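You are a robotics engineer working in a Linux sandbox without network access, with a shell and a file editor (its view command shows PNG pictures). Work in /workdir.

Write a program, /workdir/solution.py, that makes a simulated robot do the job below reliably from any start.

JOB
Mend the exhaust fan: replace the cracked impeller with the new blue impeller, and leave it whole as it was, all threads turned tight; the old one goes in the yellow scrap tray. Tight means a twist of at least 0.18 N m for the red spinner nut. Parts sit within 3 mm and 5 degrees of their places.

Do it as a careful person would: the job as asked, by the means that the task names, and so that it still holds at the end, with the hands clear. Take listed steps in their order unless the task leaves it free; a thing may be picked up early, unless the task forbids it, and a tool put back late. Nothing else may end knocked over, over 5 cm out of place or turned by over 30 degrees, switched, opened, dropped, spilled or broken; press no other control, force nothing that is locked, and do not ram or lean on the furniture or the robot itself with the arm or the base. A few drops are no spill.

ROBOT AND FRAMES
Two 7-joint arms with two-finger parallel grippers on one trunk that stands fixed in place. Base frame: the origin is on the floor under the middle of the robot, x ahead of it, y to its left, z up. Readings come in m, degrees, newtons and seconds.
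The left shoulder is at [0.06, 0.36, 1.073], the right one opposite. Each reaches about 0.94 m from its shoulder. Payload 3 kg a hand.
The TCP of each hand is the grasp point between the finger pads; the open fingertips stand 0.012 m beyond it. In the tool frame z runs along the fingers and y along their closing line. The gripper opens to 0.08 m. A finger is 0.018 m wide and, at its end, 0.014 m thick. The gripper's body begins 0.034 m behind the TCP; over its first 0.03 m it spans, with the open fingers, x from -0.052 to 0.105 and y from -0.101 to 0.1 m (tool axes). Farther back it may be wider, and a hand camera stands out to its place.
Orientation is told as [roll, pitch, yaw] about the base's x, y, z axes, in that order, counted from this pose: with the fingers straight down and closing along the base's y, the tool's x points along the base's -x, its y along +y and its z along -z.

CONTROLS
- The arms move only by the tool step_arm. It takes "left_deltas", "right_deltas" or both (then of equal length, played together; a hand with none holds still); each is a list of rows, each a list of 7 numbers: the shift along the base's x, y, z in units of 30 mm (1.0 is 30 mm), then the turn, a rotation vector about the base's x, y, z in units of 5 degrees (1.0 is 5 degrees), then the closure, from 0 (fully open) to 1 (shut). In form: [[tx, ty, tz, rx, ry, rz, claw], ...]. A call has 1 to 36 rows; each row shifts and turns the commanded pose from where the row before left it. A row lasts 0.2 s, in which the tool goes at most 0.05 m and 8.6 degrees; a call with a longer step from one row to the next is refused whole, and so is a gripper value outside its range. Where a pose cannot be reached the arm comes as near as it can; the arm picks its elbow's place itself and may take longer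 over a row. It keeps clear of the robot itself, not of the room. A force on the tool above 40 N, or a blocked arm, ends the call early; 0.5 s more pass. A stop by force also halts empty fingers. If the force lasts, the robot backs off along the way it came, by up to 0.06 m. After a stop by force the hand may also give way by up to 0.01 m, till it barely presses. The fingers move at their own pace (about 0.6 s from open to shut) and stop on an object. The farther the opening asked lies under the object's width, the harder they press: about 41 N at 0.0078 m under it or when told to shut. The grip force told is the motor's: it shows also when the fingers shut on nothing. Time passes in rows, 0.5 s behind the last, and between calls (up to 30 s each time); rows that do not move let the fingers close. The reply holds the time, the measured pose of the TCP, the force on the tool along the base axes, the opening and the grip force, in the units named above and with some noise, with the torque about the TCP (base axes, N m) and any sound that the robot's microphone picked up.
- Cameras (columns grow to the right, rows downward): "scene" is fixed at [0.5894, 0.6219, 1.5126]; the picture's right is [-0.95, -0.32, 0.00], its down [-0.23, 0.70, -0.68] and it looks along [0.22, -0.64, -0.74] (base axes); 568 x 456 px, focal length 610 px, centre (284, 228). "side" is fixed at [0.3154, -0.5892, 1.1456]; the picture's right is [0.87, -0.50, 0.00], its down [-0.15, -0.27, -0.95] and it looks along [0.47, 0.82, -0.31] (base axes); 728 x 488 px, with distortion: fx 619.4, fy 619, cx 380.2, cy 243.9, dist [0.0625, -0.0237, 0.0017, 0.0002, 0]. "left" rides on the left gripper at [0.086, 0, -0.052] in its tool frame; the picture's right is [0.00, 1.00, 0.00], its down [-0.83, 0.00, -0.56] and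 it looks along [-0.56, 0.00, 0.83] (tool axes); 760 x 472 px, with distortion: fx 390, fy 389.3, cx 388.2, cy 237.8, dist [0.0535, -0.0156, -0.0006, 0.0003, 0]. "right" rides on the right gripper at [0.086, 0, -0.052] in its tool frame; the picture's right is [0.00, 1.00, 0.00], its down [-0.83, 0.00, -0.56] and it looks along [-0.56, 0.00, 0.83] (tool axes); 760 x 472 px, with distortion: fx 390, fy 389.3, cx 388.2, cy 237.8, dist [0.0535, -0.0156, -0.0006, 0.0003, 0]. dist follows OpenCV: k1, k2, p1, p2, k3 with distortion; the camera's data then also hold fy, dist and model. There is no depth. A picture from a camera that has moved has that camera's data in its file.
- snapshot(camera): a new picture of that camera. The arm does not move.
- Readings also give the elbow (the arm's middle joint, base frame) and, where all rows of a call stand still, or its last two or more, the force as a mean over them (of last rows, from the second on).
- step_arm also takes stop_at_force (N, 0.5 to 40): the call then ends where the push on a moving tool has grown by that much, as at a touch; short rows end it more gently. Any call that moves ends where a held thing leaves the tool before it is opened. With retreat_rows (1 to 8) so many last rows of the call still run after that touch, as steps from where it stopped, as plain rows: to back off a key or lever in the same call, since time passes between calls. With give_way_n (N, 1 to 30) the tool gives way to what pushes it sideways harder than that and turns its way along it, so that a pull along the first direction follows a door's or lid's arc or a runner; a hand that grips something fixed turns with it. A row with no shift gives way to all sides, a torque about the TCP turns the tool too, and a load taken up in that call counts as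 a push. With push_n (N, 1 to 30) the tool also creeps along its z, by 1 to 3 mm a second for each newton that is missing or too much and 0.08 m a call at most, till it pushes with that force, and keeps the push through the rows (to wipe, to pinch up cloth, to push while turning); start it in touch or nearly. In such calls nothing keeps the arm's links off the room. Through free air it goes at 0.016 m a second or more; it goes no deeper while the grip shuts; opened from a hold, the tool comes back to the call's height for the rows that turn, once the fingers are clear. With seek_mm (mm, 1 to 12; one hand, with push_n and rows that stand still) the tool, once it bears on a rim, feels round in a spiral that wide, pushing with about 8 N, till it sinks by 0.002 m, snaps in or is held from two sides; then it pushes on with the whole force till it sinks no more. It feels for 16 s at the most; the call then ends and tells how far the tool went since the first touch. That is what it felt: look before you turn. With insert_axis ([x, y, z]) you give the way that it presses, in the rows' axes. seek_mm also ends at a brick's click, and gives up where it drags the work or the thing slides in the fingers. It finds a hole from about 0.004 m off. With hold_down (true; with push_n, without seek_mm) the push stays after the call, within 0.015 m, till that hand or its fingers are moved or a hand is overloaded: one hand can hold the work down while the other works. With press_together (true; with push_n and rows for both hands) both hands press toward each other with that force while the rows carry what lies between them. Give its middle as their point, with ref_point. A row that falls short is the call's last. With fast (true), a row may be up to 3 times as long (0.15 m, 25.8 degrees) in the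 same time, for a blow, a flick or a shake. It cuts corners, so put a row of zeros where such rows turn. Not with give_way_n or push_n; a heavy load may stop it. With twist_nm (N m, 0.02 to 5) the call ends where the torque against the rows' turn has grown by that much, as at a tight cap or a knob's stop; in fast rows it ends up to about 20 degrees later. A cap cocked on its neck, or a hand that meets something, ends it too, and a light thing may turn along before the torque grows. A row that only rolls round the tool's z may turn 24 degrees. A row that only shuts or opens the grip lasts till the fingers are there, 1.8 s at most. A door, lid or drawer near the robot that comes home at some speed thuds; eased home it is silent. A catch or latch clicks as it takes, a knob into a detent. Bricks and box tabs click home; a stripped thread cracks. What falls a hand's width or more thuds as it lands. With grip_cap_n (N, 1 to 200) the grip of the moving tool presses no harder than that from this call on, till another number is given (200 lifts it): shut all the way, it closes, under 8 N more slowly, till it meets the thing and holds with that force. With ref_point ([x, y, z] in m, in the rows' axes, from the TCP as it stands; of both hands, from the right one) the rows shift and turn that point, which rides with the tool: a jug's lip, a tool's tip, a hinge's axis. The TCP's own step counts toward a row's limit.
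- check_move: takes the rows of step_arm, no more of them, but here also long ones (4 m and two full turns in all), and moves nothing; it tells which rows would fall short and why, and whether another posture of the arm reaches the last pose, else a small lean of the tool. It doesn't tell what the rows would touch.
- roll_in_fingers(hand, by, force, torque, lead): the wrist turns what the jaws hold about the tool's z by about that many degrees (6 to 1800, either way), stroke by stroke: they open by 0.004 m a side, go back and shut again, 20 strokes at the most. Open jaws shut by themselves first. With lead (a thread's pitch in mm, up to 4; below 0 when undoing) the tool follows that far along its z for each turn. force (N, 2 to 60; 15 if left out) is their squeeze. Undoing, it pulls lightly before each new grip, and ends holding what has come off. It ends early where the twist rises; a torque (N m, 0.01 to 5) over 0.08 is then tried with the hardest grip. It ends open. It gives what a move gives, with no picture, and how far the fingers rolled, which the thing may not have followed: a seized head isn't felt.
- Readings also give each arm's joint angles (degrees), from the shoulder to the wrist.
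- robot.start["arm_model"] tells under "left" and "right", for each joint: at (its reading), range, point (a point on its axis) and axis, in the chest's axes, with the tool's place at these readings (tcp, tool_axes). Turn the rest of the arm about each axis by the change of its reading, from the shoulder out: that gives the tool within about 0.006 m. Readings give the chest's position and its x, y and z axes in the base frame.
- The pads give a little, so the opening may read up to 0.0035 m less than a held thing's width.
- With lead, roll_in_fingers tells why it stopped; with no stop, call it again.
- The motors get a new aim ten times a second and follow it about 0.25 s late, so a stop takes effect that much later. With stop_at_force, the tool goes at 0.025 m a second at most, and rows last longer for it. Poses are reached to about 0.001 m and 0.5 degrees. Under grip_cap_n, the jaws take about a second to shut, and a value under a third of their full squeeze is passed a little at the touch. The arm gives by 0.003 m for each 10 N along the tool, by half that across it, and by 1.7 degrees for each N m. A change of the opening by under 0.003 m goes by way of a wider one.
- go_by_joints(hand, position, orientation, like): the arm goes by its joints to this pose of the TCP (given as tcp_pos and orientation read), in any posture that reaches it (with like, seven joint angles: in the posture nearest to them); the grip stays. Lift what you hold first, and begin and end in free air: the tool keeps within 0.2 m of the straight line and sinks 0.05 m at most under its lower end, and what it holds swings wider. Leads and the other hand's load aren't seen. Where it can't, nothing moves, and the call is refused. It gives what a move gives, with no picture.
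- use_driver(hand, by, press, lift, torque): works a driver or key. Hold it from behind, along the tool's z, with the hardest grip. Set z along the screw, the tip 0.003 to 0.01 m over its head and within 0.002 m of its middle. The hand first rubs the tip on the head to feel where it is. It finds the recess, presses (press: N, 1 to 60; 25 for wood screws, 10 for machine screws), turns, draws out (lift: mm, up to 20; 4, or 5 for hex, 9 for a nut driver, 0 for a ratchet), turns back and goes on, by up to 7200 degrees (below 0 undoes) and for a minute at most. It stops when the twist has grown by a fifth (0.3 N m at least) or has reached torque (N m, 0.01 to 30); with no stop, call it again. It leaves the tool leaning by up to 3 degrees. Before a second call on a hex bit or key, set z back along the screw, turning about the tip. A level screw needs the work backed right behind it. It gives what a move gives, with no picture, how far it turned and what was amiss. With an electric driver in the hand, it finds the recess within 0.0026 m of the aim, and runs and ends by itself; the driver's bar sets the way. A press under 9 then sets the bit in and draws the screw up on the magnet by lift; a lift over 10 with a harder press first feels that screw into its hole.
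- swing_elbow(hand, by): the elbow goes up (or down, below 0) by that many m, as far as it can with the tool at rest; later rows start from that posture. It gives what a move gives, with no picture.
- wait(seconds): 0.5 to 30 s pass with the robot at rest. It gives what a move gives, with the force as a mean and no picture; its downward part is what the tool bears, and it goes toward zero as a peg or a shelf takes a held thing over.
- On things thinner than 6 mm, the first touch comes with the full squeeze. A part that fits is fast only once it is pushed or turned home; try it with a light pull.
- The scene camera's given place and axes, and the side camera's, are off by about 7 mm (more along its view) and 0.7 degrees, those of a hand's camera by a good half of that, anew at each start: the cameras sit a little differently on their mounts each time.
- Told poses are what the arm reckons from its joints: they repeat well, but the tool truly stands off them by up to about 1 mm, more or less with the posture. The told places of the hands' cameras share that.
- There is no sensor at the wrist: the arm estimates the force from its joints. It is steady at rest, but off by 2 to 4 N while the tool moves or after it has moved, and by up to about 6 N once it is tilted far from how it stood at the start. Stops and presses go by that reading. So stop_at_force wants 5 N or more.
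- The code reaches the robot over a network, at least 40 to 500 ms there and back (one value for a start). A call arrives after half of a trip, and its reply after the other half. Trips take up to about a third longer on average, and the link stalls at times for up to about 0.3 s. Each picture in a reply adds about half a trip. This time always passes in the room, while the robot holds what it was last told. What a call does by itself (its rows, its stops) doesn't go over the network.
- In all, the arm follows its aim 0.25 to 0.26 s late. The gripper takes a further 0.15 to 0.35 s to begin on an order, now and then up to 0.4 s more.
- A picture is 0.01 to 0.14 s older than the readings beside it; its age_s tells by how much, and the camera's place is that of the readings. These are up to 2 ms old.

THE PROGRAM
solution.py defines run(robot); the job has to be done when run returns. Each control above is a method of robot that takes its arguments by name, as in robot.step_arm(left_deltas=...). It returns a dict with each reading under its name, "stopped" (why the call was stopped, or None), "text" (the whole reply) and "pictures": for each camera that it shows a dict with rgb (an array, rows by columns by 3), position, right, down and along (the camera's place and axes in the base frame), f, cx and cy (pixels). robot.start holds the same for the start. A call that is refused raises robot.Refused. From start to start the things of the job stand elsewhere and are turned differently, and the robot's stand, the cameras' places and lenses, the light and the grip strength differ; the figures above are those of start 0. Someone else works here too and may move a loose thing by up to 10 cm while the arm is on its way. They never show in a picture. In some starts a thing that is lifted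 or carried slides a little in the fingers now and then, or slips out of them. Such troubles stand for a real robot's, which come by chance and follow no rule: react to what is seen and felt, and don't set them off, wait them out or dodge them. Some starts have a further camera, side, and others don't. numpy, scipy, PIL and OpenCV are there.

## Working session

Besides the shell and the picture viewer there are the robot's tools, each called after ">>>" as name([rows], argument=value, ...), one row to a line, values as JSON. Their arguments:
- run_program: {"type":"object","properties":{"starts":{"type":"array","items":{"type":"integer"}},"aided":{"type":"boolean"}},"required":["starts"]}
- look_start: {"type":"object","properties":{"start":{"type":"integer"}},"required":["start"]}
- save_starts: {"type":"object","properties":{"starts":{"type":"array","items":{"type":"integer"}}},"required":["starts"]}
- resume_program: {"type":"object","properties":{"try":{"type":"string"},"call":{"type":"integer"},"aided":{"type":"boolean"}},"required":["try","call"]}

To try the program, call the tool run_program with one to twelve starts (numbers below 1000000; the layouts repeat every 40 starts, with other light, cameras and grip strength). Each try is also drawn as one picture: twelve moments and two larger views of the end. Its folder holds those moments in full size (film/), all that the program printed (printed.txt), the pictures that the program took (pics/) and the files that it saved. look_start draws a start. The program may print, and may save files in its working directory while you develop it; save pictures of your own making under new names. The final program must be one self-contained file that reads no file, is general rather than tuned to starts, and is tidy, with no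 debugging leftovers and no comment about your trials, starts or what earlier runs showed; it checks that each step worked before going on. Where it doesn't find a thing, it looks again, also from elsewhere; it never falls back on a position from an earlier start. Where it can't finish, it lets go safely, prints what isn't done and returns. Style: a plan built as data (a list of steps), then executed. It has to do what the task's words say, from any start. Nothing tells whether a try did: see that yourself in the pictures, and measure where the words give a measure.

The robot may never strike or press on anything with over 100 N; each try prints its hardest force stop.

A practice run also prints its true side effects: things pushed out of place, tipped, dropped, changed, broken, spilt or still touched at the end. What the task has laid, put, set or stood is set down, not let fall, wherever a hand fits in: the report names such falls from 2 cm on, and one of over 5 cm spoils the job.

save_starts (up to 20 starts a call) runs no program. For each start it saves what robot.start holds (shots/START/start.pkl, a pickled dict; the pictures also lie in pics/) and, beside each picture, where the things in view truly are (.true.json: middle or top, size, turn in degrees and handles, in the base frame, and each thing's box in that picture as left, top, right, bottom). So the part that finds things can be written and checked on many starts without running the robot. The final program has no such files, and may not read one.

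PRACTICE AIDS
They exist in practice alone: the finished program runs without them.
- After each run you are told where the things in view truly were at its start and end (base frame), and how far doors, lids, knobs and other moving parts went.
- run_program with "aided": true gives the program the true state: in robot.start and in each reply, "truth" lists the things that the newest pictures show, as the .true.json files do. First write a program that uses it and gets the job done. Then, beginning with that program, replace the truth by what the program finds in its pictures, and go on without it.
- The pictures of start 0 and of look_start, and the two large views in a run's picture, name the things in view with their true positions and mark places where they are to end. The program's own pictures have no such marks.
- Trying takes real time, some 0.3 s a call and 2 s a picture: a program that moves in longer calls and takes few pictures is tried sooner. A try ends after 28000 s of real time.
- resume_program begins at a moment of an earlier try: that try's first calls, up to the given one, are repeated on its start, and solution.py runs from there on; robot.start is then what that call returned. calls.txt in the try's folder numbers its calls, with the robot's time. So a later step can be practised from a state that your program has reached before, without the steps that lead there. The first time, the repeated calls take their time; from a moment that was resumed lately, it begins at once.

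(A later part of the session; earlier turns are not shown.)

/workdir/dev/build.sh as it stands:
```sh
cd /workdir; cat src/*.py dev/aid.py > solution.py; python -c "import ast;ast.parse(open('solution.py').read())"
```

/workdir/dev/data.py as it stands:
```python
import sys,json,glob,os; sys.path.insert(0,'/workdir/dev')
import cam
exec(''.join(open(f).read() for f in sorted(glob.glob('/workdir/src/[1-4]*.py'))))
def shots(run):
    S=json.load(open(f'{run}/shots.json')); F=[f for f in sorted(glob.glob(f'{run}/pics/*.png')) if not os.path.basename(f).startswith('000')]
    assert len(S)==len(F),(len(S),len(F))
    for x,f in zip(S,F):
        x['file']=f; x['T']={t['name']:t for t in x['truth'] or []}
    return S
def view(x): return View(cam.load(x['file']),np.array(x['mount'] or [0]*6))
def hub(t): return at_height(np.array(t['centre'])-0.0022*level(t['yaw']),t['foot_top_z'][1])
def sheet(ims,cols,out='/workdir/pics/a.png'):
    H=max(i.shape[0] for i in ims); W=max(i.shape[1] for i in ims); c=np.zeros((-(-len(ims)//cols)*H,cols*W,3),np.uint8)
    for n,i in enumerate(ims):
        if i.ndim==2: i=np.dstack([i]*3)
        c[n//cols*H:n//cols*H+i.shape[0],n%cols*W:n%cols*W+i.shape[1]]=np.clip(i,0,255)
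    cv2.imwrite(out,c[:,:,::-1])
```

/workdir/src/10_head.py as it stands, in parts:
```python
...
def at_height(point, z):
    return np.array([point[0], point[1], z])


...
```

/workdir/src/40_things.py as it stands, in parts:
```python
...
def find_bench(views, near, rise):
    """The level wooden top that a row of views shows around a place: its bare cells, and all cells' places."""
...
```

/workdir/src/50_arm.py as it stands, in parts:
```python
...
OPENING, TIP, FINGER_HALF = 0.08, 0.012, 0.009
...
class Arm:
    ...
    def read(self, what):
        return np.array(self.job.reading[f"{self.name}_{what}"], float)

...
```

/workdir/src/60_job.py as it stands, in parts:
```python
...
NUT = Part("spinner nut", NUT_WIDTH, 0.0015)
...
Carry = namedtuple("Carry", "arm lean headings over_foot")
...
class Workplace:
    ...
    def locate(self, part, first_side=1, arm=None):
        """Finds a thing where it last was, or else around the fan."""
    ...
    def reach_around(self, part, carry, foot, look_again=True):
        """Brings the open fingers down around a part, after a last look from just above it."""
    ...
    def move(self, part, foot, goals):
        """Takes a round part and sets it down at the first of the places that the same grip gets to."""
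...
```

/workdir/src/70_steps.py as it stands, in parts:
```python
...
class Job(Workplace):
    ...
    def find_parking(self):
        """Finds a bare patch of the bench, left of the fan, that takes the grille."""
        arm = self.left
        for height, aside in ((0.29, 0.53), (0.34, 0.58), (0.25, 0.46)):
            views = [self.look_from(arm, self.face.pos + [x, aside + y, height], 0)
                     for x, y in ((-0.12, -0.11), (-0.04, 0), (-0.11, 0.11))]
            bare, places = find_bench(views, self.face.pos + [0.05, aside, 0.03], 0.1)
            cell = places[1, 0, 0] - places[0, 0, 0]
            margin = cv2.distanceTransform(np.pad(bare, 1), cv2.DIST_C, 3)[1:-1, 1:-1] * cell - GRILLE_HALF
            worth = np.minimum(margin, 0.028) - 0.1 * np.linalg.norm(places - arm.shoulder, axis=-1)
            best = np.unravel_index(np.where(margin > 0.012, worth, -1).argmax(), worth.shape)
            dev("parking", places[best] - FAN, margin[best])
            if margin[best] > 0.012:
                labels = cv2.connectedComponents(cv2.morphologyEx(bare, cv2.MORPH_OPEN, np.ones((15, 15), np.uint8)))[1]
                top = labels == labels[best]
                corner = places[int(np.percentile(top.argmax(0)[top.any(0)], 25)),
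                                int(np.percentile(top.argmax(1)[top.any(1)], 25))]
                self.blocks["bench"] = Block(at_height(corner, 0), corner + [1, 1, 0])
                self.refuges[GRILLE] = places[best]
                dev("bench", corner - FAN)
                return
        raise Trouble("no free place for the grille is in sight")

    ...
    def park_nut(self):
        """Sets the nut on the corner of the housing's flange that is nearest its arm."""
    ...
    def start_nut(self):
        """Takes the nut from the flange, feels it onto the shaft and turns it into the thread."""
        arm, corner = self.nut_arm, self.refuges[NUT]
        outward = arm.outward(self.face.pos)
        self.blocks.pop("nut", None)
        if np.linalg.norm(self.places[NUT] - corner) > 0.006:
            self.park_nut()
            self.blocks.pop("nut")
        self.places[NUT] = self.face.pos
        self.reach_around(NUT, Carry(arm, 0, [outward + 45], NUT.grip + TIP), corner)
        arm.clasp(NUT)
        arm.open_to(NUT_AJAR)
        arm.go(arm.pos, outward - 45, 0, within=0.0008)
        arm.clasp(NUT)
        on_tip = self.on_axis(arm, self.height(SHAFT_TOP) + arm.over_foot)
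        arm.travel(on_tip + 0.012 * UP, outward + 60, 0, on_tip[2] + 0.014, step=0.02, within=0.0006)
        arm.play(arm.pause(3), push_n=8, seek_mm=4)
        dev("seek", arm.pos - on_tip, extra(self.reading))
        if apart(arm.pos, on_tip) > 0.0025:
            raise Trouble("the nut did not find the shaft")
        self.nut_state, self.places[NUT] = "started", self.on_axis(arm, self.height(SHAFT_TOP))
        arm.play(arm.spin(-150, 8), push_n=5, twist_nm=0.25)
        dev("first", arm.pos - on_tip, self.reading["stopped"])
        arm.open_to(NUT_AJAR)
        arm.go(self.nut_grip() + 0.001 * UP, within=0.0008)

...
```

View /workdir/pics/a.png

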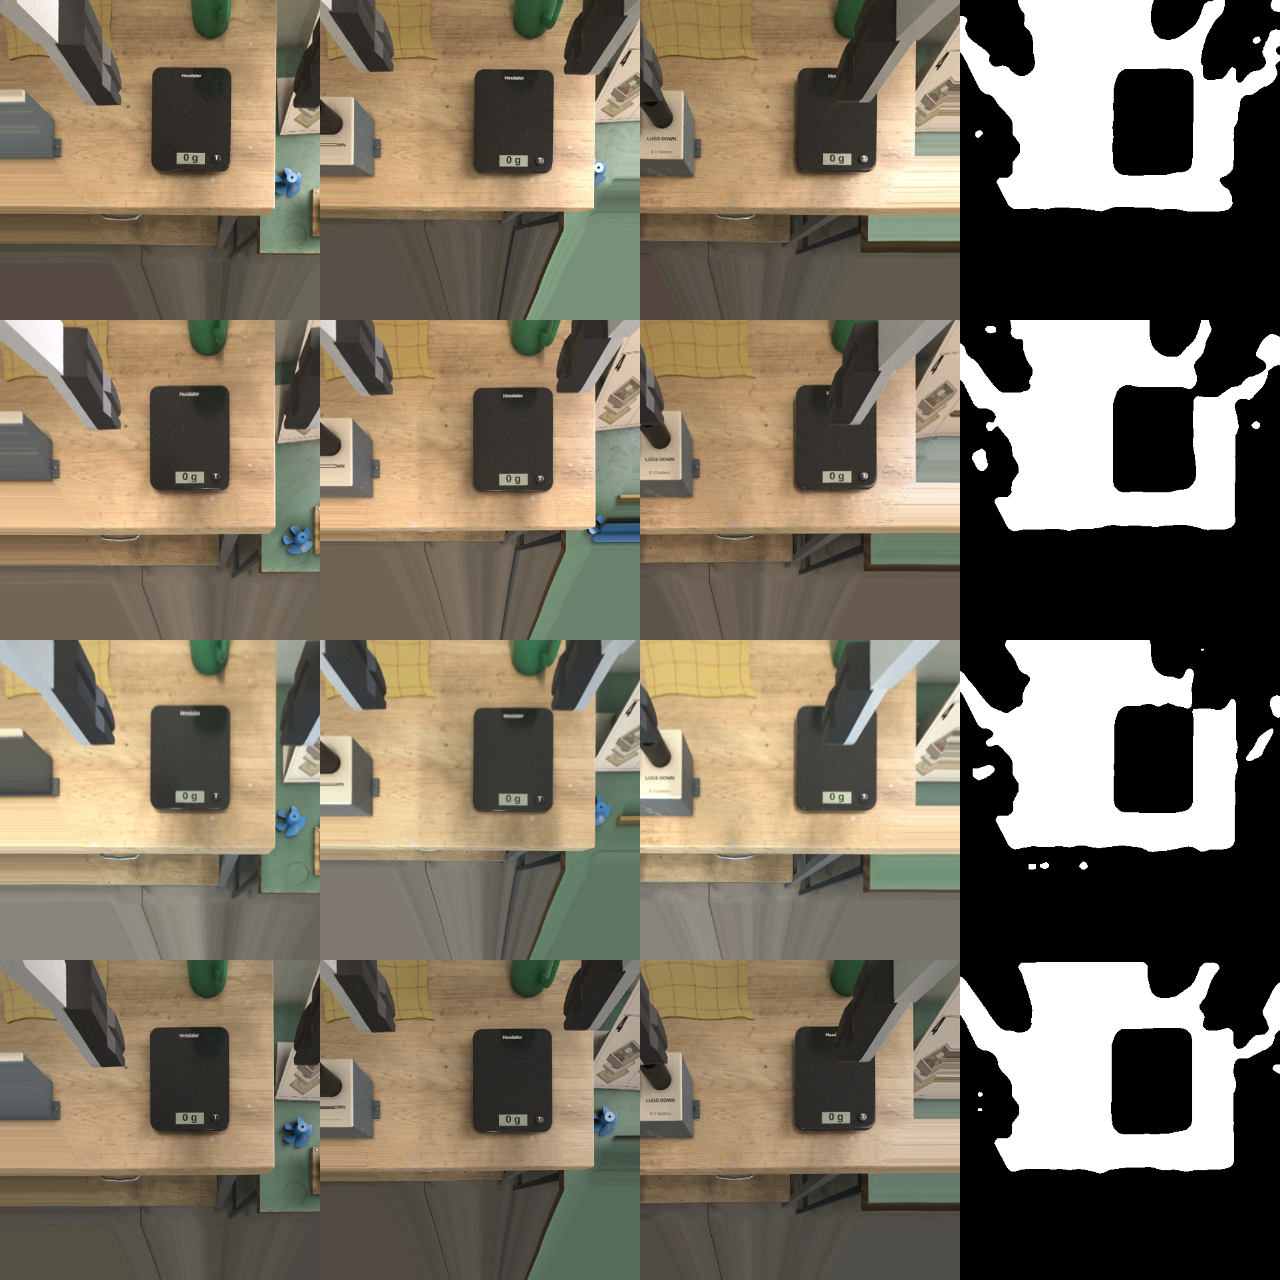

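```bash
cd /workdir; python3 - <<'E'
def sub(f,a,b):
    s=open(f).read(); assert s.count(a)==1,(f,a,s.count(a)); open(f,'w').write(s.replace(a,b))
f='src/70_steps.py'
sub(f,'''                corner = places[int(np.percentile(top.argmax(0)[top.any(0)], 25)),
                                int(np.percentile(top.argmax(1)[top.any(1)], 25))]
''','''                front = int(np.percentile(top.argmax(0)[top.any(0)], 25))
                corner = places[front, int(np.median(top[front + 10:front + 90].argmax(1)))]
''')
sub(f,'''        self.blocks.pop("nut", None)
        if np.linalg.norm(self.places[NUT] - corner) > 0.006:
            self.park_nut()
            self.blocks.pop("nut")
        self.places[NUT] = self.face.pos
        self.reach_around(NUT, Carry(arm, 0, [outward + 45], NUT.grip + TIP), corner)
''','''        self.blocks.pop("nut", None)
        foot = self.locate(NUT, arm=arm).pos
        if np.linalg.norm(foot - corner) > 0.008:
            self.move(NUT, foot, [corner])
            foot = corner
        self.reach_around(NUT, Carry(arm, 0, [outward + 45], NUT.grip + TIP), foot)
''')
E
cat > /tmp/t.py <<'E'
exec(open('/workdir/dev/data.py').read())
for run in sorted(glob.glob('/workdir/runs/021_*')+glob.glob('/workdir/runs/019_*')):
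    S=shots(run); g=S[0]['T']['white grille']['centre']; face=at_height(g,0.8325)
    views=[view(x) for x in S[6:9]]
    bare,places=find_bench(views,face+[0.05,0.53,0.03],0.1)
    labels = cv2.connectedComponents(cv2.morphologyEx(bare, cv2.MORPH_OPEN, np.ones((15, 15), np.uint8)))[1]
    top=labels==labels[240,320]
    front = int(np.percentile(top.argmax(0)[top.any(0)], 25))
    print(run[-8:],(places[front, int(np.median(top[front + 10:front + 90].argmax(1)))]-face).round(4))
E
python3 /tmp/t.py; sh dev/build.sh; python3 -c "import solution" ; rm -f log.txt
```

```text
9_start2 [-0.0625  0.2705  0.047 ]
9_start8 [-0.061  0.272  0.05 ]
_start24 [-0.058  0.272  0.047]
_start25 [-0.064  0.278  0.05 ]
_start27 [-0.061   0.2735  0.05  ]
_start35 [-0.061  0.275  0.05 ]
_start38 [-0.0625  0.2735  0.05  ]
1_start4 [-0.0595  0.2795  0.05  ]
1_start6 [-0.0595  0.272   0.047 ]
1_start8 [-0.061  0.272  0.05 ]
```

>>> run_program(starts=[9,10,11,12,13,14,15,16,17,18,19,20], aided=true)

```text
start 9: the program ran to its end; ended at 472 s after 175 calls; force stops 0; side effects: none; picture: runs/022_start9/film.png
truly, at the start (base frame, m): new blue impeller middle [0.794, 0.125, 0.756], turned -122.0 degrees; red spinner nut middle [0.735, -0.04, 0.815], turned -90.0 degrees; white grille middle [0.735, -0.04, 0.822], turned -90.0 degrees; cracked impeller middle [0.735, -0.042, 0.79], turned -90.0 degrees; scrap top [0.745, -0.215, 0.744], turned -90.0 degrees; kitchen scale tare button middle [0.774, 0.365, 0.899], slid to -0.0 (shut 0.0, open 0.002); white outlet module middle [0.69, -0.38, 0.754], turned -90.0 degrees; white switch module middle [0.69, -0.449, 0.756], turned -90.0 degrees; yellow scrap tray middle [0.745, -0.215, 0.752], turned -90.0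 degrees; black fuse module middle [0.69, -0.506, 0.758], turned -90.0 degrees; speed knob middle [0.8, -0.355, 0.749], turned -90.0 degrees; white switch module middle [0.69, -0.563, 0.756], turned -90.0 degrees; kitchen scale middle [0.86, 0.42, 0.889], turned -90.0 degrees; grey regulator module middle [0.69, -0.632, 0.759], turned -90.0 degrees
truly, at the end (base frame, m): new blue impeller middle [0.733, -0.041, 0.79], turned -155.0 degrees; red spinner nut middle [0.735, -0.04, 0.815], turned 101.0 degrees; white grille middle [0.735, -0.04, 0.822], turned -90.0 degrees; cracked impeller middle [0.745, -0.216, 0.76], turned -47.0 degrees; scrap top [0.745, -0.215, 0.744], turned -90.0 degrees; kitchen scale tare button middle [0.774, 0.365, 0.899], slid to -0.0 (shut 0.0, open 0.002); white outlet module middle [0.69, -0.38, 0.754], turned -90.0 degrees; white switch module middle [0.69, -0.449, 0.756], turned -90.0 degrees; black fuse module middle [0.69, -0.506, 0.758], turned -90.0 degrees; white switch module middle [0.69, -0.563, 0.756], turned -90.0 degrees
truly, parts that move: kitchen scale tare button slides from 0 (shut) to 2 (open) mm: -0 at the start, -0 to -0 on the way, -0 at the end; right test bench drawer slides from 0 (shut) to 385 (open) mm: 0 at the start, 0 to 0 on the way, 0 at the end; tester power switch slides from 0 (shut) to 18 (open) mm: 0 at the start, 0 to 0 on the way, 0 at the end; red test button slides from 0 (shut) to 4 (open) mm: -0 at the start, -0 to -0 on the way, -0 at the end; tester needle turns from 0 (shut) to 95 (open) degrees: 0 at the start, 0 to 0 on the way, 0 at the end
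The nut held against a twist of 0.21 N m.
The fan is mended.

start 10: the program ran to its end; ended at 442 s after 160 calls; force stops 0; side effects: none; picture: runs/022_start10/film.png
truly, at the start (base frame, m): new blue impeller middle [0.7, 0.223, 0.756], turned -34.0 degrees; red spinner nut middle [0.735, 0.06, 0.815], turned -90.0 degrees; white grille middle [0.735, 0.06, 0.822], turned -90.0 degrees; cracked impeller middle [0.735, 0.058, 0.79], turned -90.0 degrees; scrap top [0.745, -0.115, 0.744], turned -90.0 degrees; kitchen scale tare button middle [0.774, 0.465, 0.899], slid to -0.0 (shut 0.0, open 0.002); white outlet module middle [0.69, -0.28, 0.754], turned -90.0 degrees; yellow scrap tray middle [0.745, -0.115, 0.752], turned -90.0 degrees; white switch module middle [0.69, -0.349, 0.756], turned -90.0 degrees; speed knob middle [0.8, -0.255, 0.749], turned -90.0 degrees; black fuse module middle [0.69, -0.406, 0.758], turned -90.0 degrees; kitchen scale middle [0.86, 0.52, 0.889], turned -90.0 degrees
truly, at the end (base frame, m): new blue impeller middle [0.737, 0.06, 0.79], turned -4.0 degrees; red spinner nut middle [0.735, 0.06, 0.815], turned 149.0 degrees; white grille middle [0.735, 0.06, 0.822], turned -90.0 degrees; cracked impeller middle [0.745, -0.118, 0.76], turned -6.0 degrees; scrap top [0.745, -0.115, 0.744], turned -90.0 degrees; kitchen scale tare button middle [0.774, 0.465, 0.899], slid to -0.0 (shut 0.0, open 0.002); white switch module middle [0.69, -0.349, 0.756], turned -90.0 degrees; black fuse module middle [0.69, -0.406, 0.758], turned -90.0 degrees; white outlet module middle [0.69, -0.28, 0.754], turned -90.0 degrees; white switch module middle [0.69, -0.463, 0.756], turned -90.0 degrees; grey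 regulator module middle [0.69, -0.532, 0.759], turned -90.0 degrees
truly, parts that move: kitchen scale tare button slides from 0 (shut) to 2 (open) mm: -0 at the start, -0 to -0 on the way, -0 at the end; right test bench drawer slides from 0 (shut) to 385 (open) mm: 0 at the start, 0 to 0 on the way, 0 at the end; red test button slides from 0 (shut) to 4 (open) mm: -0 at the start, -0 to -0 on the way, -0 at the end; tester power switch slides from 0 (shut) to 18 (open) mm: 0 at the start, 0 to 0 on the way, 0 at the end; tester needle turns from 0 (shut) to 95 (open) degrees: 0 at the start, 0 to 0 on the way, 0 at the end
The nut held against a twist of 0.21 N m.
The fan is mended.

start 11: the program ran to its end; ended at 471 s after 178 calls; force stops 0; side effects: none; picture: runs/022_start11/film.png
truly, at the start (base frame, m): new blue impeller middle [0.64, 0.076, 0.756], turned -32.0 degrees; red spinner nut middle [0.685, -0.09, 0.815], turned -90.0 degrees; white grille middle [0.685, -0.09, 0.822], turned -90.0 degrees; cracked impeller middle [0.685, -0.092, 0.79], turned -90.0 degrees; scrap top [0.695, -0.265, 0.744], turned -90.0 degrees; kitchen scale tare button middle [0.724, 0.315, 0.899], slid to -0.0 (shut 0.0, open 0.002); white outlet module middle [0.64, -0.43, 0.754], turned -90.0 degrees; yellow scrap tray middle [0.695, -0.265, 0.752], turned -90.0 degrees; white switch module middle [0.64, -0.499, 0.756], turned -90.0 degrees; black fuse module middle [0.64, -0.556, 0.758], turned -90.0 degrees; speed knob middle [0.75, -0.405, 0.749], turned -90.0 degrees; kitchen scale middle [0.81, 0.37, 0.889], turned -90.0 degrees
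truly, at the end (base frame, m): new blue impeller middle [0.686, -0.092, 0.79], turned -64.0 degrees; red spinner nut middle [0.685, -0.09, 0.815], turned 104.0 degrees; white grille middle [0.685, -0.09, 0.822], turned -90.0 degrees; cracked impeller middle [0.696, -0.265, 0.76], turned -55.0 degrees; scrap top [0.695, -0.265, 0.744], turned -90.0 degrees; kitchen scale tare button middle [0.724, 0.315, 0.899], slid to -0.0 (shut 0.0, open 0.002); white outlet module middle [0.64, -0.43, 0.754], turned -90.0 degrees; white switch module middle [0.64, -0.499, 0.756], turned -90.0 degrees; kitchen scale middle [0.81, 0.37, 0.889], turned -90.0 degrees; black fuse module middle [0.64, -0.556, 0.758], turned -90.0 degrees; yellow scrap tray middle [0.695, -0.265, 0.752], turned -90.0 degrees; speed knob middle [0.75, -0.405, 0.749], turned -90.0 degrees; white switch module middle [0.64, -0.613, 0.756], turned -90.0 degrees
truly, parts that move: kitchen scale tare button slides from 0 (shut) to 2 (open) mm: -0 at the start, -0 to -0 on the way, -0 at the end; right test bench drawer slides from 0 (shut) to 385 (open) mm: 0 at the start, 0 to 0 on the way, 0 at the end; red test button slides from 0 (shut) to 4 (open) mm: -0 at the start, -0 to -0 on the way, -0 at the end; tester power switch slides from 0 (shut) to 18 (open) mm: 0 at the start, 0 to 0 on the way, 0 at the end; tester needle turns from 0 (shut) to 95 (open) degrees: 0 at the start, 0 to 0 on the way, 0 at the end
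Could not fit the new impeller: the fingers did not close on the new impeller (gap 0.000 m).
The nut held against a twist of 0.21 N m.
The fan is mended.

start 12: the program ran to its end; ended at 507 s after 181 calls; force stops 0; side effects: none; picture: runs/022_start12/film.png
truly, at the start (base frame, m): new blue impeller middle [0.746, 0.164, 0.756], turned 162.0 degrees; red spinner nut middle [0.735, 0.01, 0.815], turned -90.0 degrees; white grille middle [0.735, 0.01, 0.822], turned -90.0 degrees; cracked impeller middle [0.735, 0.008, 0.79], turned -90.0 degrees; scrap top [0.745, -0.165, 0.744], turned -90.0 degrees; kitchen scale tare button middle [0.774, 0.415, 0.899], slid to -0.0 (shut 0.0, open 0.002); white outlet module middle [0.69, -0.33, 0.754], turned -90.0 degrees; yellow scrap tray middle [0.745, -0.165, 0.752], turned -90.0 degrees; white switch module middle [0.69, -0.399, 0.756], turned -90.0 degrees; speed knob middle [0.8, -0.305, 0.749], turned -90.0 degrees; black fuse module middle [0.69, -0.456, 0.758], turned -90.0 degrees; kitchen scale middle [0.86, 0.47, 0.889], turned -90.0 degrees; white switch module middle [0.69, -0.513, 0.756], turned -90.0 degrees
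truly, at the end (base frame, m): new blue impeller middle [0.734, 0.012, 0.79], turned 102.0 degrees; red spinner nut middle [0.735, 0.01, 0.815], turned 141.0 degrees; white grille middle [0.735, 0.01, 0.822], turned -90.0 degrees; cracked impeller middle [0.744, -0.165, 0.76], turned -8.0 degrees; scrap top [0.745, -0.165, 0.744], turned -90.0 degrees; white switch module middle [0.69, -0.399, 0.756], turned -90.0 degrees; white outlet module middle [0.69, -0.33, 0.754], turned -90.0 degrees; black fuse module middle [0.69, -0.456, 0.758], turned -90.0 degrees; white switch module middle [0.69, -0.513, 0.756], turned -90.0 degrees
truly, parts that move: kitchen scale tare button slides from 0 (shut) to 2 (open) mm: -0 at the start, -0 to -0 on the way, -0 at the end; right test bench drawer slides from 0 (shut) to 385 (open) mm: 0 at the start, 0 to 0 on the way, 0 at the end; red test button slides from 0 (shut) to 4 (open) mm: -0 at the start, -0 to -0 on the way, -0 at the end; tester power switch slides from 0 (shut) to 18 (open) mm: 0 at the start, 0 to 0 on the way, 0 at the end; tester needle turns from 0 (shut) to 95 (open) degrees: 0 at the start, 0 to 0 on the way, 0 at the end
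Could not fit the new impeller: the new impeller is no longer where it was seen.
The nut held against a twist of 0.21 N m.
The fan is mended.

start 13: the program ran to its end; ended at 488 s after 181 calls; force stops 0; side effects: none; picture: runs/022_start13/film.png
truly, at the start (base frame, m): new blue impeller middle [0.646, 0.184, 0.756], turned -148.0 degrees; red spinner nut middle [0.685, 0.01, 0.815], turned -90.0 degrees; white grille middle [0.685, 0.01, 0.822], turned -90.0 degrees; cracked impeller middle [0.685, 0.008, 0.79], turned -90.0 degrees; scrap top [0.695, -0.165, 0.744], turned -90.0 degrees; kitchen scale tare button middle [0.724, 0.415, 0.899], slid to -0.0 (shut 0.0, open 0.002); white outlet module middle [0.64, -0.33, 0.754], turned -90.0 degrees; white switch module middle [0.64, -0.399, 0.756], turned -90.0 degrees; kitchen scale middle [0.81, 0.47, 0.889], turned -90.0 degrees; yellow scrap tray middle [0.695, -0.165, 0.752], turned -90.0 degrees; black fuse module middle [0.64, -0.456, 0.758], turned -90.0 degrees; speed knob middle [0.75, -0.305, 0.749], turned -90.0 degrees; white switch module middle [0.64, -0.513, 0.756], turned -90.0 degrees; grey regulator module middle [0.64, -0.582, 0.759], turned -90.0 degrees
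truly, at the end (base frame, m): new blue impeller middle [0.683, 0.008, 0.79], turned -121.0 degrees; red spinner nut middle [0.685, 0.01, 0.815], turned 144.0 degrees; white grille middle [0.685, 0.01, 0.822], turned -90.0 degrees; cracked impeller middle [0.697, -0.164, 0.76], turned -17.0 degrees; scrap top [0.695, -0.165, 0.744], turned -90.0 degrees; kitchen scale tare button middle [0.724, 0.415, 0.899], slid to -0.0 (shut 0.0, open 0.002); white switch module middle [0.64, -0.399, 0.756], turned -90.0 degrees; white outlet module middle [0.64, -0.33, 0.754], turned -90.0 degrees; black fuse module middle [0.64, -0.456, 0.758], turned -90.0 degrees; white switch module middle [0.64, -0.513, 0.756], turned -90.0 degrees; kitchen scale middle [0.81, 0.47, 0.889], turned -90.0 degrees; grey regulator module middle [0.64, -0.582, 0.759], turned -90.0 degrees; speed knob middle [0.75, -0.305, 0.749], turned -90.0 degrees
truly, parts that move: kitchen scale tare button slides from 0 (shut) to 2 (open) mm: -0 at the start, -0 to -0 on the way, -0 at the end; red test button slides from 0 (shut) to 4 (open) mm: -0 at the start, -0 to -0 on the way, -0 at the end; right test bench drawer slides from 0 (shut) to 385 (open) mm: 0 at the start, 0 to 0 on the way, 0 at the end; tester power switch slides from 0 (shut) to 18 (open) mm: 0 at the start, 0 to 0 on the way, 0 at the end; tester needle turns from 0 (shut) to 95 (open) degrees: 0 at the start, 0 to 0 on the way, 0 at the end; heat knob turns from 0 (shut) to 270 (open) degrees: 0 at the start, 0 to 0 on the way, 0 at the end
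The nut held against a twist of 0.21 N m.
The fan is mended.

start 14: the program ran to its end; ended at 468 s after 174 calls; force stops 0; side effects: none; picture: runs/022_start14/film.png
truly, at the start (base frame, m): new blue impeller middle [0.639, 0.169, 0.756], turned -101.0 degrees; red spinner nut middle [0.685, 0.01, 0.815], turned -90.0 degrees; white grille middle [0.685, 0.01, 0.822], turned -90.0 degrees; cracked impeller middle [0.685, 0.008, 0.79], turned -90.0 degrees; scrap top [0.695, -0.165, 0.744], turned -90.0 degrees; kitchen scale tare button middle [0.724, 0.415, 0.899], slid to -0.0 (shut 0.0, open 0.002); yellow scrap tray middle [0.695, -0.165, 0.752], turned -90.0 degrees; white outlet module middle [0.64, -0.33, 0.754], turned -90.0 degrees; speed knob middle [0.75, -0.305, 0.749], turned -90.0 degrees; white switch module middle [0.64, -0.399, 0.756], turned -90.0 degrees; kitchen scale middle [0.81, 0.47, 0.889], turned -90.0 degrees; black fuse module middle [0.64, -0.456, 0.758], turned -90.0 degrees; white switch module middle [0.64, -0.513, 0.756], turned -90.0 degrees
truly, at the end (base frame, m): new blue impeller middle [0.686, 0.008, 0.79], turned -73.0 degrees; red spinner nut middle [0.685, 0.01, 0.815], turned 145.0 degrees; white grille middle [0.685, 0.01, 0.822], turned -90.0 degrees; cracked impeller middle [0.695, -0.164, 0.76], turned -16.0 degrees; scrap top [0.695, -0.165, 0.744], turned -90.0 degrees; kitchen scale tare button middle [0.724, 0.415, 0.899], slid to -0.0 (shut 0.0, open 0.002); white switch module middle [0.64, -0.399, 0.756], turned -90.0 degrees; white outlet module middle [0.64, -0.33, 0.754], turned -90.0 degrees; black fuse module middle [0.64, -0.456, 0.758], turned -90.0 degrees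; white switch module middle [0.64, -0.513, 0.756], turned -90.0 degrees; kitchen scale middle [0.81, 0.47, 0.889], turned -90.0 degrees; grey regulator module middle [0.64, -0.582, 0.759], turned -90.0 degrees; speed knob middle [0.75, -0.305, 0.749], turned -90.0 degrees
truly, parts that move: kitchen scale tare button slides from 0 (shut) to 2 (open) mm: -0 at the start, -0 to -0 on the way, -0 at the end; right test bench drawer slides from 0 (shut) to 385 (open) mm: 0 at the start, 0 to 0 on the way, 0 at the end; red test button slides from 0 (shut) to 4 (open) mm: -0 at the start, -0 to -0 on the way, -0 at the end; tester power switch slides from 0 (shut) to 18 (open) mm: 0 at the start, 0 to 0 on the way, 0 at the end; tester needle turns from 0 (shut) to 95 (open) degrees: 0 at the start, 0 to 0 on the way, 0 at the end
The nut held against a twist of 0.21 N m.
The fan is mended.

start 15: the program ran to its end; ended at 457 s after 181 calls; force stops 0; side effects: none; picture: runs/022_start15/film.png
truly, at the start (base frame, m): new blue impeller middle [0.648, 0.084, 0.756], turned 170.0 degrees; red spinner nut middle [0.685, -0.04, 0.815], turned -90.0 degrees; white grille middle [0.685, -0.04, 0.822], turned -90.0 degrees; cracked impeller middle [0.685, -0.042, 0.79], turned -90.0 degrees; scrap top [0.695, -0.215, 0.744], turned -90.0 degrees; kitchen scale tare button middle [0.724, 0.365, 0.899], slid to -0.0 (shut 0.0, open 0.002); white outlet module middle [0.64, -0.38, 0.754], turned -90.0 degrees; yellow scrap tray middle [0.695, -0.215, 0.752], turned -90.0 degrees; white switch module middle [0.64, -0.449, 0.756], turned -90.0 degrees; speed knob middle [0.75, -0.355, 0.749], turned -90.0 degrees; black fuse module middle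 [0.64, -0.506, 0.758], turned -90.0 degrees
truly, at the end (base frame, m): new blue impeller middle [0.684, -0.038, 0.79], turned 111.0 degrees; red spinner nut middle [0.685, -0.04, 0.815], turned 94.0 degrees; white grille middle [0.685, -0.04, 0.822], turned -90.0 degrees; cracked impeller middle [0.695, -0.215, 0.76], turned -45.0 degrees; scrap top [0.695, -0.215, 0.744], turned -90.0 degrees; kitchen scale tare button middle [0.724, 0.365, 0.899], slid to -0.0 (shut 0.0, open 0.002); white outlet module middle [0.64, -0.38, 0.754], turned -90.0 degrees; white switch module middle [0.64, -0.449, 0.756], turned -90.0 degrees; black fuse module middle [0.64, -0.506, 0.758], turned -90.0 degrees; kitchen scale middle [0.81, 0.42, 0.889], turned -90.0 degrees; white switch module middle [0.64, -0.563, 0.756], turned -90.0 degrees; yellow scrap tray middle [0.695, -0.215, 0.752], turned -90.0 degrees; speed knob middle [0.75, -0.355, 0.749], turned -90.0 degrees
truly, parts that move: kitchen scale tare button slides from 0 (shut) to 2 (open) mm: -0 at the start, -0 to -0 on the way, -0 at the end; red test button slides from 0 (shut) to 4 (open) mm: -0 at the start, -0 to -0 on the way, -0 at the end; right test bench drawer slides from 0 (shut) to 385 (open) mm: 0 at the start, 0 to 0 on the way, 0 at the end; tester power switch slides from 0 (shut) to 18 (open) mm: 0 at the start, 0 to 0 on the way, 0 at the end; tester needle turns from 0 (shut) to 95 (open) degrees: 0 at the start, 0 to 0 on the way, 0 at the end
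The nut held against a twist of 0.21 N m.
The fan is mended.

start 16: the program ran to its end; ended at 459 s after 173 calls; force stops 0; side effects: none; picture: runs/022_start16/film.png
truly, at the start (base frame, m): new blue impeller middle [0.746, 0.167, 0.756], turned -148.0 degrees; red spinner nut middle [0.735, 0.01, 0.815], turned -90.0 degrees; white grille middle [0.735, 0.01, 0.822], turned -90.0 degrees; cracked impeller middle [0.735, 0.008, 0.79], turned -90.0 degrees; scrap top [0.745, -0.165, 0.744], turned -90.0 degrees; kitchen scale tare button middle [0.774, 0.415, 0.899], slid to -0.0 (shut 0.0, open 0.002); white outlet module middle [0.69, -0.33, 0.754], turned -90.0 degrees; white switch module middle [0.69, -0.399, 0.756], turned -90.0 degrees; yellow scrap tray middle [0.745, -0.165, 0.752], turned -90.0 degrees; black fuse module middle [0.69, -0.456, 0.758], turned -90.0 degrees; speed knob middle [0.8, -0.305, 0.749], turned -90.0 degrees; kitchen scale middle [0.86, 0.47, 0.889], turned -90.0 degrees; white switch module middle [0.69, -0.513, 0.756], turned -90.0 degrees
truly, at the end (base frame, m): new blue impeller middle [0.733, 0.008, 0.79], turned -119.0 degrees; red spinner nut middle [0.735, 0.01, 0.815], turned 144.0 degrees; white grille middle [0.735, 0.01, 0.822], turned -90.0 degrees; cracked impeller middle [0.745, -0.169, 0.76], turned -16.0 degrees; scrap top [0.745, -0.165, 0.744], turned -90.0 degrees; kitchen scale tare button middle [0.774, 0.415, 0.899], slid to -0.0 (shut 0.0, open 0.002); white switch module middle [0.69, -0.399, 0.756], turned -90.0 degrees; white outlet module middle [0.69, -0.33, 0.754], turned -90.0 degrees; black fuse module middle [0.69, -0.456, 0.758], turned -90.0 degrees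; white switch module middle [0.69, -0.513, 0.756], turned -90.0 degrees
truly, parts that move: kitchen scale tare button slides from 0 (shut) to 2 (open) mm: -0 at the start, -0 to -0 on the way, -0 at the end; right test bench drawer slides from 0 (shut) to 385 (open) mm: 0 at the start, 0 to 0 on the way, 0 at the end; red test button slides from 0 (shut) to 4 (open) mm: -0 at the start, -0 to -0 on the way, -0 at the end; tester power switch slides from 0 (shut) to 18 (open) mm: 0 at the start, 0 to 0 on the way, 0 at the end; tester needle turns from 0 (shut) to 95 (open) degrees: 0 at the start, 0 to 0 on the way, 0 at the end
The nut held against a twist of 0.21 N m.
Could not put the grille on: the fingers did not close on the grille (gap 0.000 m).
The fan is mended.

start 17: the program ran to its end; ended at 476 s after 190 calls; force stops 0; side effects: none; picture: runs/022_start17/film.png
truly, at the start (base frame, m): new blue impeller middle [0.637, 0.123, 0.756], turned -157.0 degrees; red spinner nut middle [0.685, -0.04, 0.815], turned -90.0 degrees; white grille middle [0.685, -0.04, 0.822], turned -90.0 degrees; cracked impeller middle [0.685, -0.042, 0.79], turned -90.0 degrees; scrap top [0.695, -0.215, 0.744], turned -90.0 degrees; white outlet module middle [0.64, -0.38, 0.754], turned -90.0 degrees; yellow scrap tray middle [0.695, -0.215, 0.752], turned -90.0 degrees; white switch module middle [0.64, -0.449, 0.756], turned -90.0 degrees; speed knob middle [0.75, -0.355, 0.749], turned -90.0 degrees; black fuse module middle [0.64, -0.506, 0.758], turned -90.0 degrees; kitchen scale tare button middle [0.724, 0.365, 0.899], slid to -0.0 (shut 0.0, open 0.002); white switch module middle [0.64, -0.563, 0.756], turned -90.0 degrees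; grey regulator module middle [0.64, -0.632, 0.759], turned -90.0 degrees
truly, at the end (base frame, m): new blue impeller middle [0.685, -0.042, 0.79], turned -97.0 degrees; red spinner nut middle [0.685, -0.04, 0.815], turned 102.0 degrees; white grille middle [0.685, -0.04, 0.822], turned -90.0 degrees; cracked impeller middle [0.694, -0.216, 0.76], turned -47.0 degrees; scrap top [0.695, -0.215, 0.744], turned -90.0 degrees; white outlet module middle [0.64, -0.38, 0.754], turned -90.0 degrees; white switch module middle [0.64, -0.449, 0.756], turned -90.0 degrees; black fuse module middle [0.64, -0.506, 0.758], turned -90.0 degrees; kitchen scale middle [0.81, 0.42, 0.889], turned -90.0 degrees; white switch module middle [0.64, -0.563, 0.756], turned -90.0 degrees; yellow scrap tray middle [0.695, -0.215, 0.752], turned -90.0 degrees; speed knob middle [0.75, -0.355, 0.749], turned -90.0 degrees
truly, parts that move: kitchen scale tare button slides from 0 (shut) to 2 (open) mm: -0 at the start, -0 to -0 on the way, -0 at the end; right test bench drawer slides from 0 (shut) to 385 (open) mm: 0 at the start, 0 to 0 on the way, 0 at the end; red test button slides from 0 (shut) to 4 (open) mm: -0 at the start, -0 to -0 on the way, -0 at the end; tester power switch slides from 0 (shut) to 18 (open) mm: 0 at the start, 0 to 0 on the way, 0 at the end; tester needle turns from 0 (shut) to 95 (open) degrees: 0 at the start, 0 to 0 on the way, 0 at the end; heat knob turns from 0 (shut) to 270 (open) degrees: 0 at the start, 0 to 0 on the way, 0 at the end
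The nut held against a twist of 0.21 N m.
Could not put the grille on: the grille slipped out of the fingers.
The fan is mended.

start 18: the program ran to its end; ended at 461 s after 179 calls; force stops 0; side effects: none; picture: runs/022_start18/film.png
truly, at the start (base frame, m): new blue impeller middle [0.749, 0.185, 0.756], turned -166.0 degrees; red spinner nut middle [0.685, 0.01, 0.815], turned -90.0 degrees; white grille middle [0.685, 0.01, 0.822], turned -90.0 degrees; cracked impeller middle [0.685, 0.008, 0.79], turned -90.0 degrees; scrap top [0.695, -0.165, 0.744], turned -90.0 degrees; white outlet module middle [0.64, -0.33, 0.754], turned -90.0 degrees; white switch module middle [0.64, -0.399, 0.756], turned -90.0 degrees; yellow scrap tray middle [0.695, -0.165, 0.752], turned -90.0 degrees; speed knob middle [0.75, -0.305, 0.749], turned -90.0 degrees; black fuse module middle [0.64, -0.456, 0.758], turned -90.0 degrees; kitchen scale tare button middle [0.724, 0.415, 0.899], slid to -0.0 (shut 0.0, open 0.002); white switch module middle [0.64, -0.513, 0.756], turned -90.0 degrees; grey regulator module middle [0.64, -0.582, 0.759], turned -90.0 degrees
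truly, at the end (base frame, m): new blue impeller middle [0.684, 0.012, 0.79], turned 109.0 degrees; red spinner nut middle [0.685, 0.01, 0.815], turned 141.0 degrees; white grille middle [0.685, 0.01, 0.822], turned -90.0 degrees; cracked impeller middle [0.695, -0.168, 0.76], turned -14.0 degrees; scrap top [0.695, -0.165, 0.744], turned -90.0 degrees; kitchen scale tare button middle [0.724, 0.415, 0.899], slid to -0.0 (shut 0.0, open 0.002); white switch module middle [0.64, -0.399, 0.756], turned -90.0 degrees; white outlet module middle [0.64, -0.33, 0.754], turned -90.0 degrees; black fuse module middle [0.64, -0.456, 0.758], turned -90.0 degrees; white switch module middle [0.64, -0.513, 0.756], turned -90.0 degrees; kitchen scale middle [0.81, 0.47, 0.889], turned -90.0 degrees; grey regulator module middle [0.64, -0.582, 0.759], turned -90.0 degrees; speed knob middle [0.75, -0.305, 0.749], turned -90.0 degrees
truly, parts that move: kitchen scale tare button slides from 0 (shut) to 2 (open) mm: -0 at the start, -0 to -0 on the way, -0 at the end; right test bench drawer slides from 0 (shut) to 385 (open) mm: 0 at the start, 0 to 0 on the way, 0 at the end; red test button slides from 0 (shut) to 4 (open) mm: -0 at the start, -0 to -0 on the way, -0 at the end; tester power switch slides from 0 (shut) to 18 (open) mm: 0 at the start, 0 to 0 on the way, 0 at the end; tester needle turns from 0 (shut) to 95 (open) degrees: 0 at the start, 0 to 0 on the way, 0 at the end
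The nut held against a twist of 0.21 N m.
The fan is mended.

start 19: the program ran to its end; ended at 484 s after 184 calls; force stops 0; side effects: none; picture: runs/022_start19/film.png
truly, at the start (base frame, m): new blue impeller middle [0.785, 0.204, 0.756], turned 157.0 degrees; red spinner nut middle [0.735, 0.01, 0.815], turned -90.0 degrees; white grille middle [0.735, 0.01, 0.822], turned -90.0 degrees; cracked impeller middle [0.735, 0.008, 0.79], turned -90.0 degrees; scrap top [0.745, -0.165, 0.744], turned -90.0 degrees; kitchen scale tare button middle [0.774, 0.415, 0.899], slid to -0.0 (shut 0.0, open 0.002); kitchen scale middle [0.86, 0.47, 0.889], turned -90.0 degrees; white outlet module middle [0.69, -0.33, 0.754], turned -90.0 degrees; yellow scrap tray middle [0.745, -0.165, 0.752], turned -90.0 degrees; white switch module middle [0.69, -0.399, 0.756], turned -90.0 degrees; black fuse module middle [0.69, -0.456, 0.758], turned -90.0 degrees; speed knob middle [0.8, -0.305, 0.749], turned -90.0 degrees
truly, at the end (base frame, m): new blue impeller middle [0.736, 0.012, 0.79], turned 62.0 degrees; red spinner nut middle [0.735, 0.01, 0.815], turned 153.0 degrees; white grille middle [0.735, 0.01, 0.822], turned -90.0 degrees; cracked impeller middle [0.746, -0.163, 0.76], turned -6.0 degrees; scrap top [0.745, -0.165, 0.744], turned -90.0 degrees; kitchen scale tare button middle [0.774, 0.415, 0.899], slid to -0.0 (shut 0.0, open 0.002); white switch module middle [0.69, -0.399, 0.756], turned -90.0 degrees; white outlet module middle [0.69, -0.33, 0.754], turned -90.0 degrees; black fuse module middle [0.69, -0.456, 0.758], turned -90.0 degrees; white switch module middle [0.69, -0.513, 0.756], turned -90.0 degrees
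truly, parts that move: kitchen scale tare button slides from 0 (shut) to 2 (open) mm: -0 at the start, -0 to -0 on the way, -0 at the end; right test bench drawer slides from 0 (shut) to 385 (open) mm: 0 at the start, 0 to 0 on the way, 0 at the end; red test button slides from 0 (shut) to 4 (open) mm: -0 at the start, -0 to -0 on the way, -0 at the end; tester power switch slides from 0 (shut) to 18 (open) mm: 0 at the start, 0 to 0 on the way, 0 at the end; tester needle turns from 0 (shut) to 95 (open) degrees: 0 at the start, 0 to 0 on the way, 0 at the end; heat knob turns from 0 (shut) to 270 (open) degrees: 0 at the start, 0 to 0 on the way, 0 at the end
The nut held against a twist of 0.21 N m.
The fan is mended.

start 20: the program ran to its end; ended at 440 s after 168 calls; force stops 0; side effects: none; picture: runs/022_start20/film.png
truly, at the start (base frame, m): new blue impeller middle [0.7, 0.078, 0.756], turned 24.0 degrees; red spinner nut middle [0.685, -0.09, 0.815], turned -90.0 degrees; white grille middle [0.685, -0.09, 0.822], turned -90.0 degrees; cracked impeller middle [0.685, -0.092, 0.79], turned -90.0 degrees; scrap top [0.695, -0.265, 0.744], turned -90.0 degrees; kitchen scale tare button middle [0.724, 0.315, 0.899], slid to -0.0 (shut 0.0, open 0.002); yellow scrap tray middle [0.695, -0.265, 0.752], turned -90.0 degrees; kitchen scale middle [0.81, 0.37, 0.889], turned -90.0 degrees; white outlet module middle [0.64, -0.43, 0.754], turned -90.0 degrees; white switch module middle [0.64, -0.499, 0.756], turned -90.0 degrees; speed knob middle [0.75, -0.405, 0.749], turned -90.0 degrees
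truly, at the end (base frame, m): new blue impeller middle [0.688, -0.091, 0.79], turned -17.0 degrees; red spinner nut middle [0.685, -0.09, 0.815], turned 101.0 degrees; white grille middle [0.685, -0.09, 0.822], turned -90.0 degrees; cracked impeller middle [0.697, -0.265, 0.76], turned -48.0 degrees; scrap top [0.695, -0.265, 0.744], turned -90.0 degrees; kitchen scale tare button middle [0.724, 0.315, 0.899], slid to -0.0 (shut 0.0, open 0.002); white outlet module middle [0.64, -0.43, 0.754], turned -90.0 degrees; white switch module middle [0.64, -0.499, 0.756], turned -90.0 degrees; kitchen scale middle [0.81, 0.37, 0.889], turned -90.0 degrees; black fuse module middle [0.64, -0.556, 0.758], turned -90.0 degrees; yellow scrap tray middle [0.695, -0.265, 0.752], turned -90.0 degrees; speed knob middle [0.75, -0.405, 0.749], turned -90.0 degrees; white switch module middle [0.64, -0.613, 0.756], turned -90.0 degrees
truly, parts that move: kitchen scale tare button slides from 0 (shut) to 2 (open) mm: -0 at the start, -0 to -0 on the way, -0 at the end; right test bench drawer slides from 0 (shut) to 385 (open) mm: 0 at the start, 0 to 0 on the way, 0 at the end; red test button slides from 0 (shut) to 4 (open) mm: -0 at the start, -0 to -0 on the way, -0 at the end; tester power switch slides from 0 (shut) to 18 (open) mm: 0 at the start, 0 to 0 on the way, 0 at the end; tester needle turns from 0 (shut) to 95 (open) degrees: 0 at the start, 0 to 0 on the way, 0 at the end; heat knob turns from 0 (shut) to 270 (open) degrees: 0 at the start, 0 to 0 on the way, 0 at the end
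The nut held against a twist of 0.21 N m.
The fan is mended.
```

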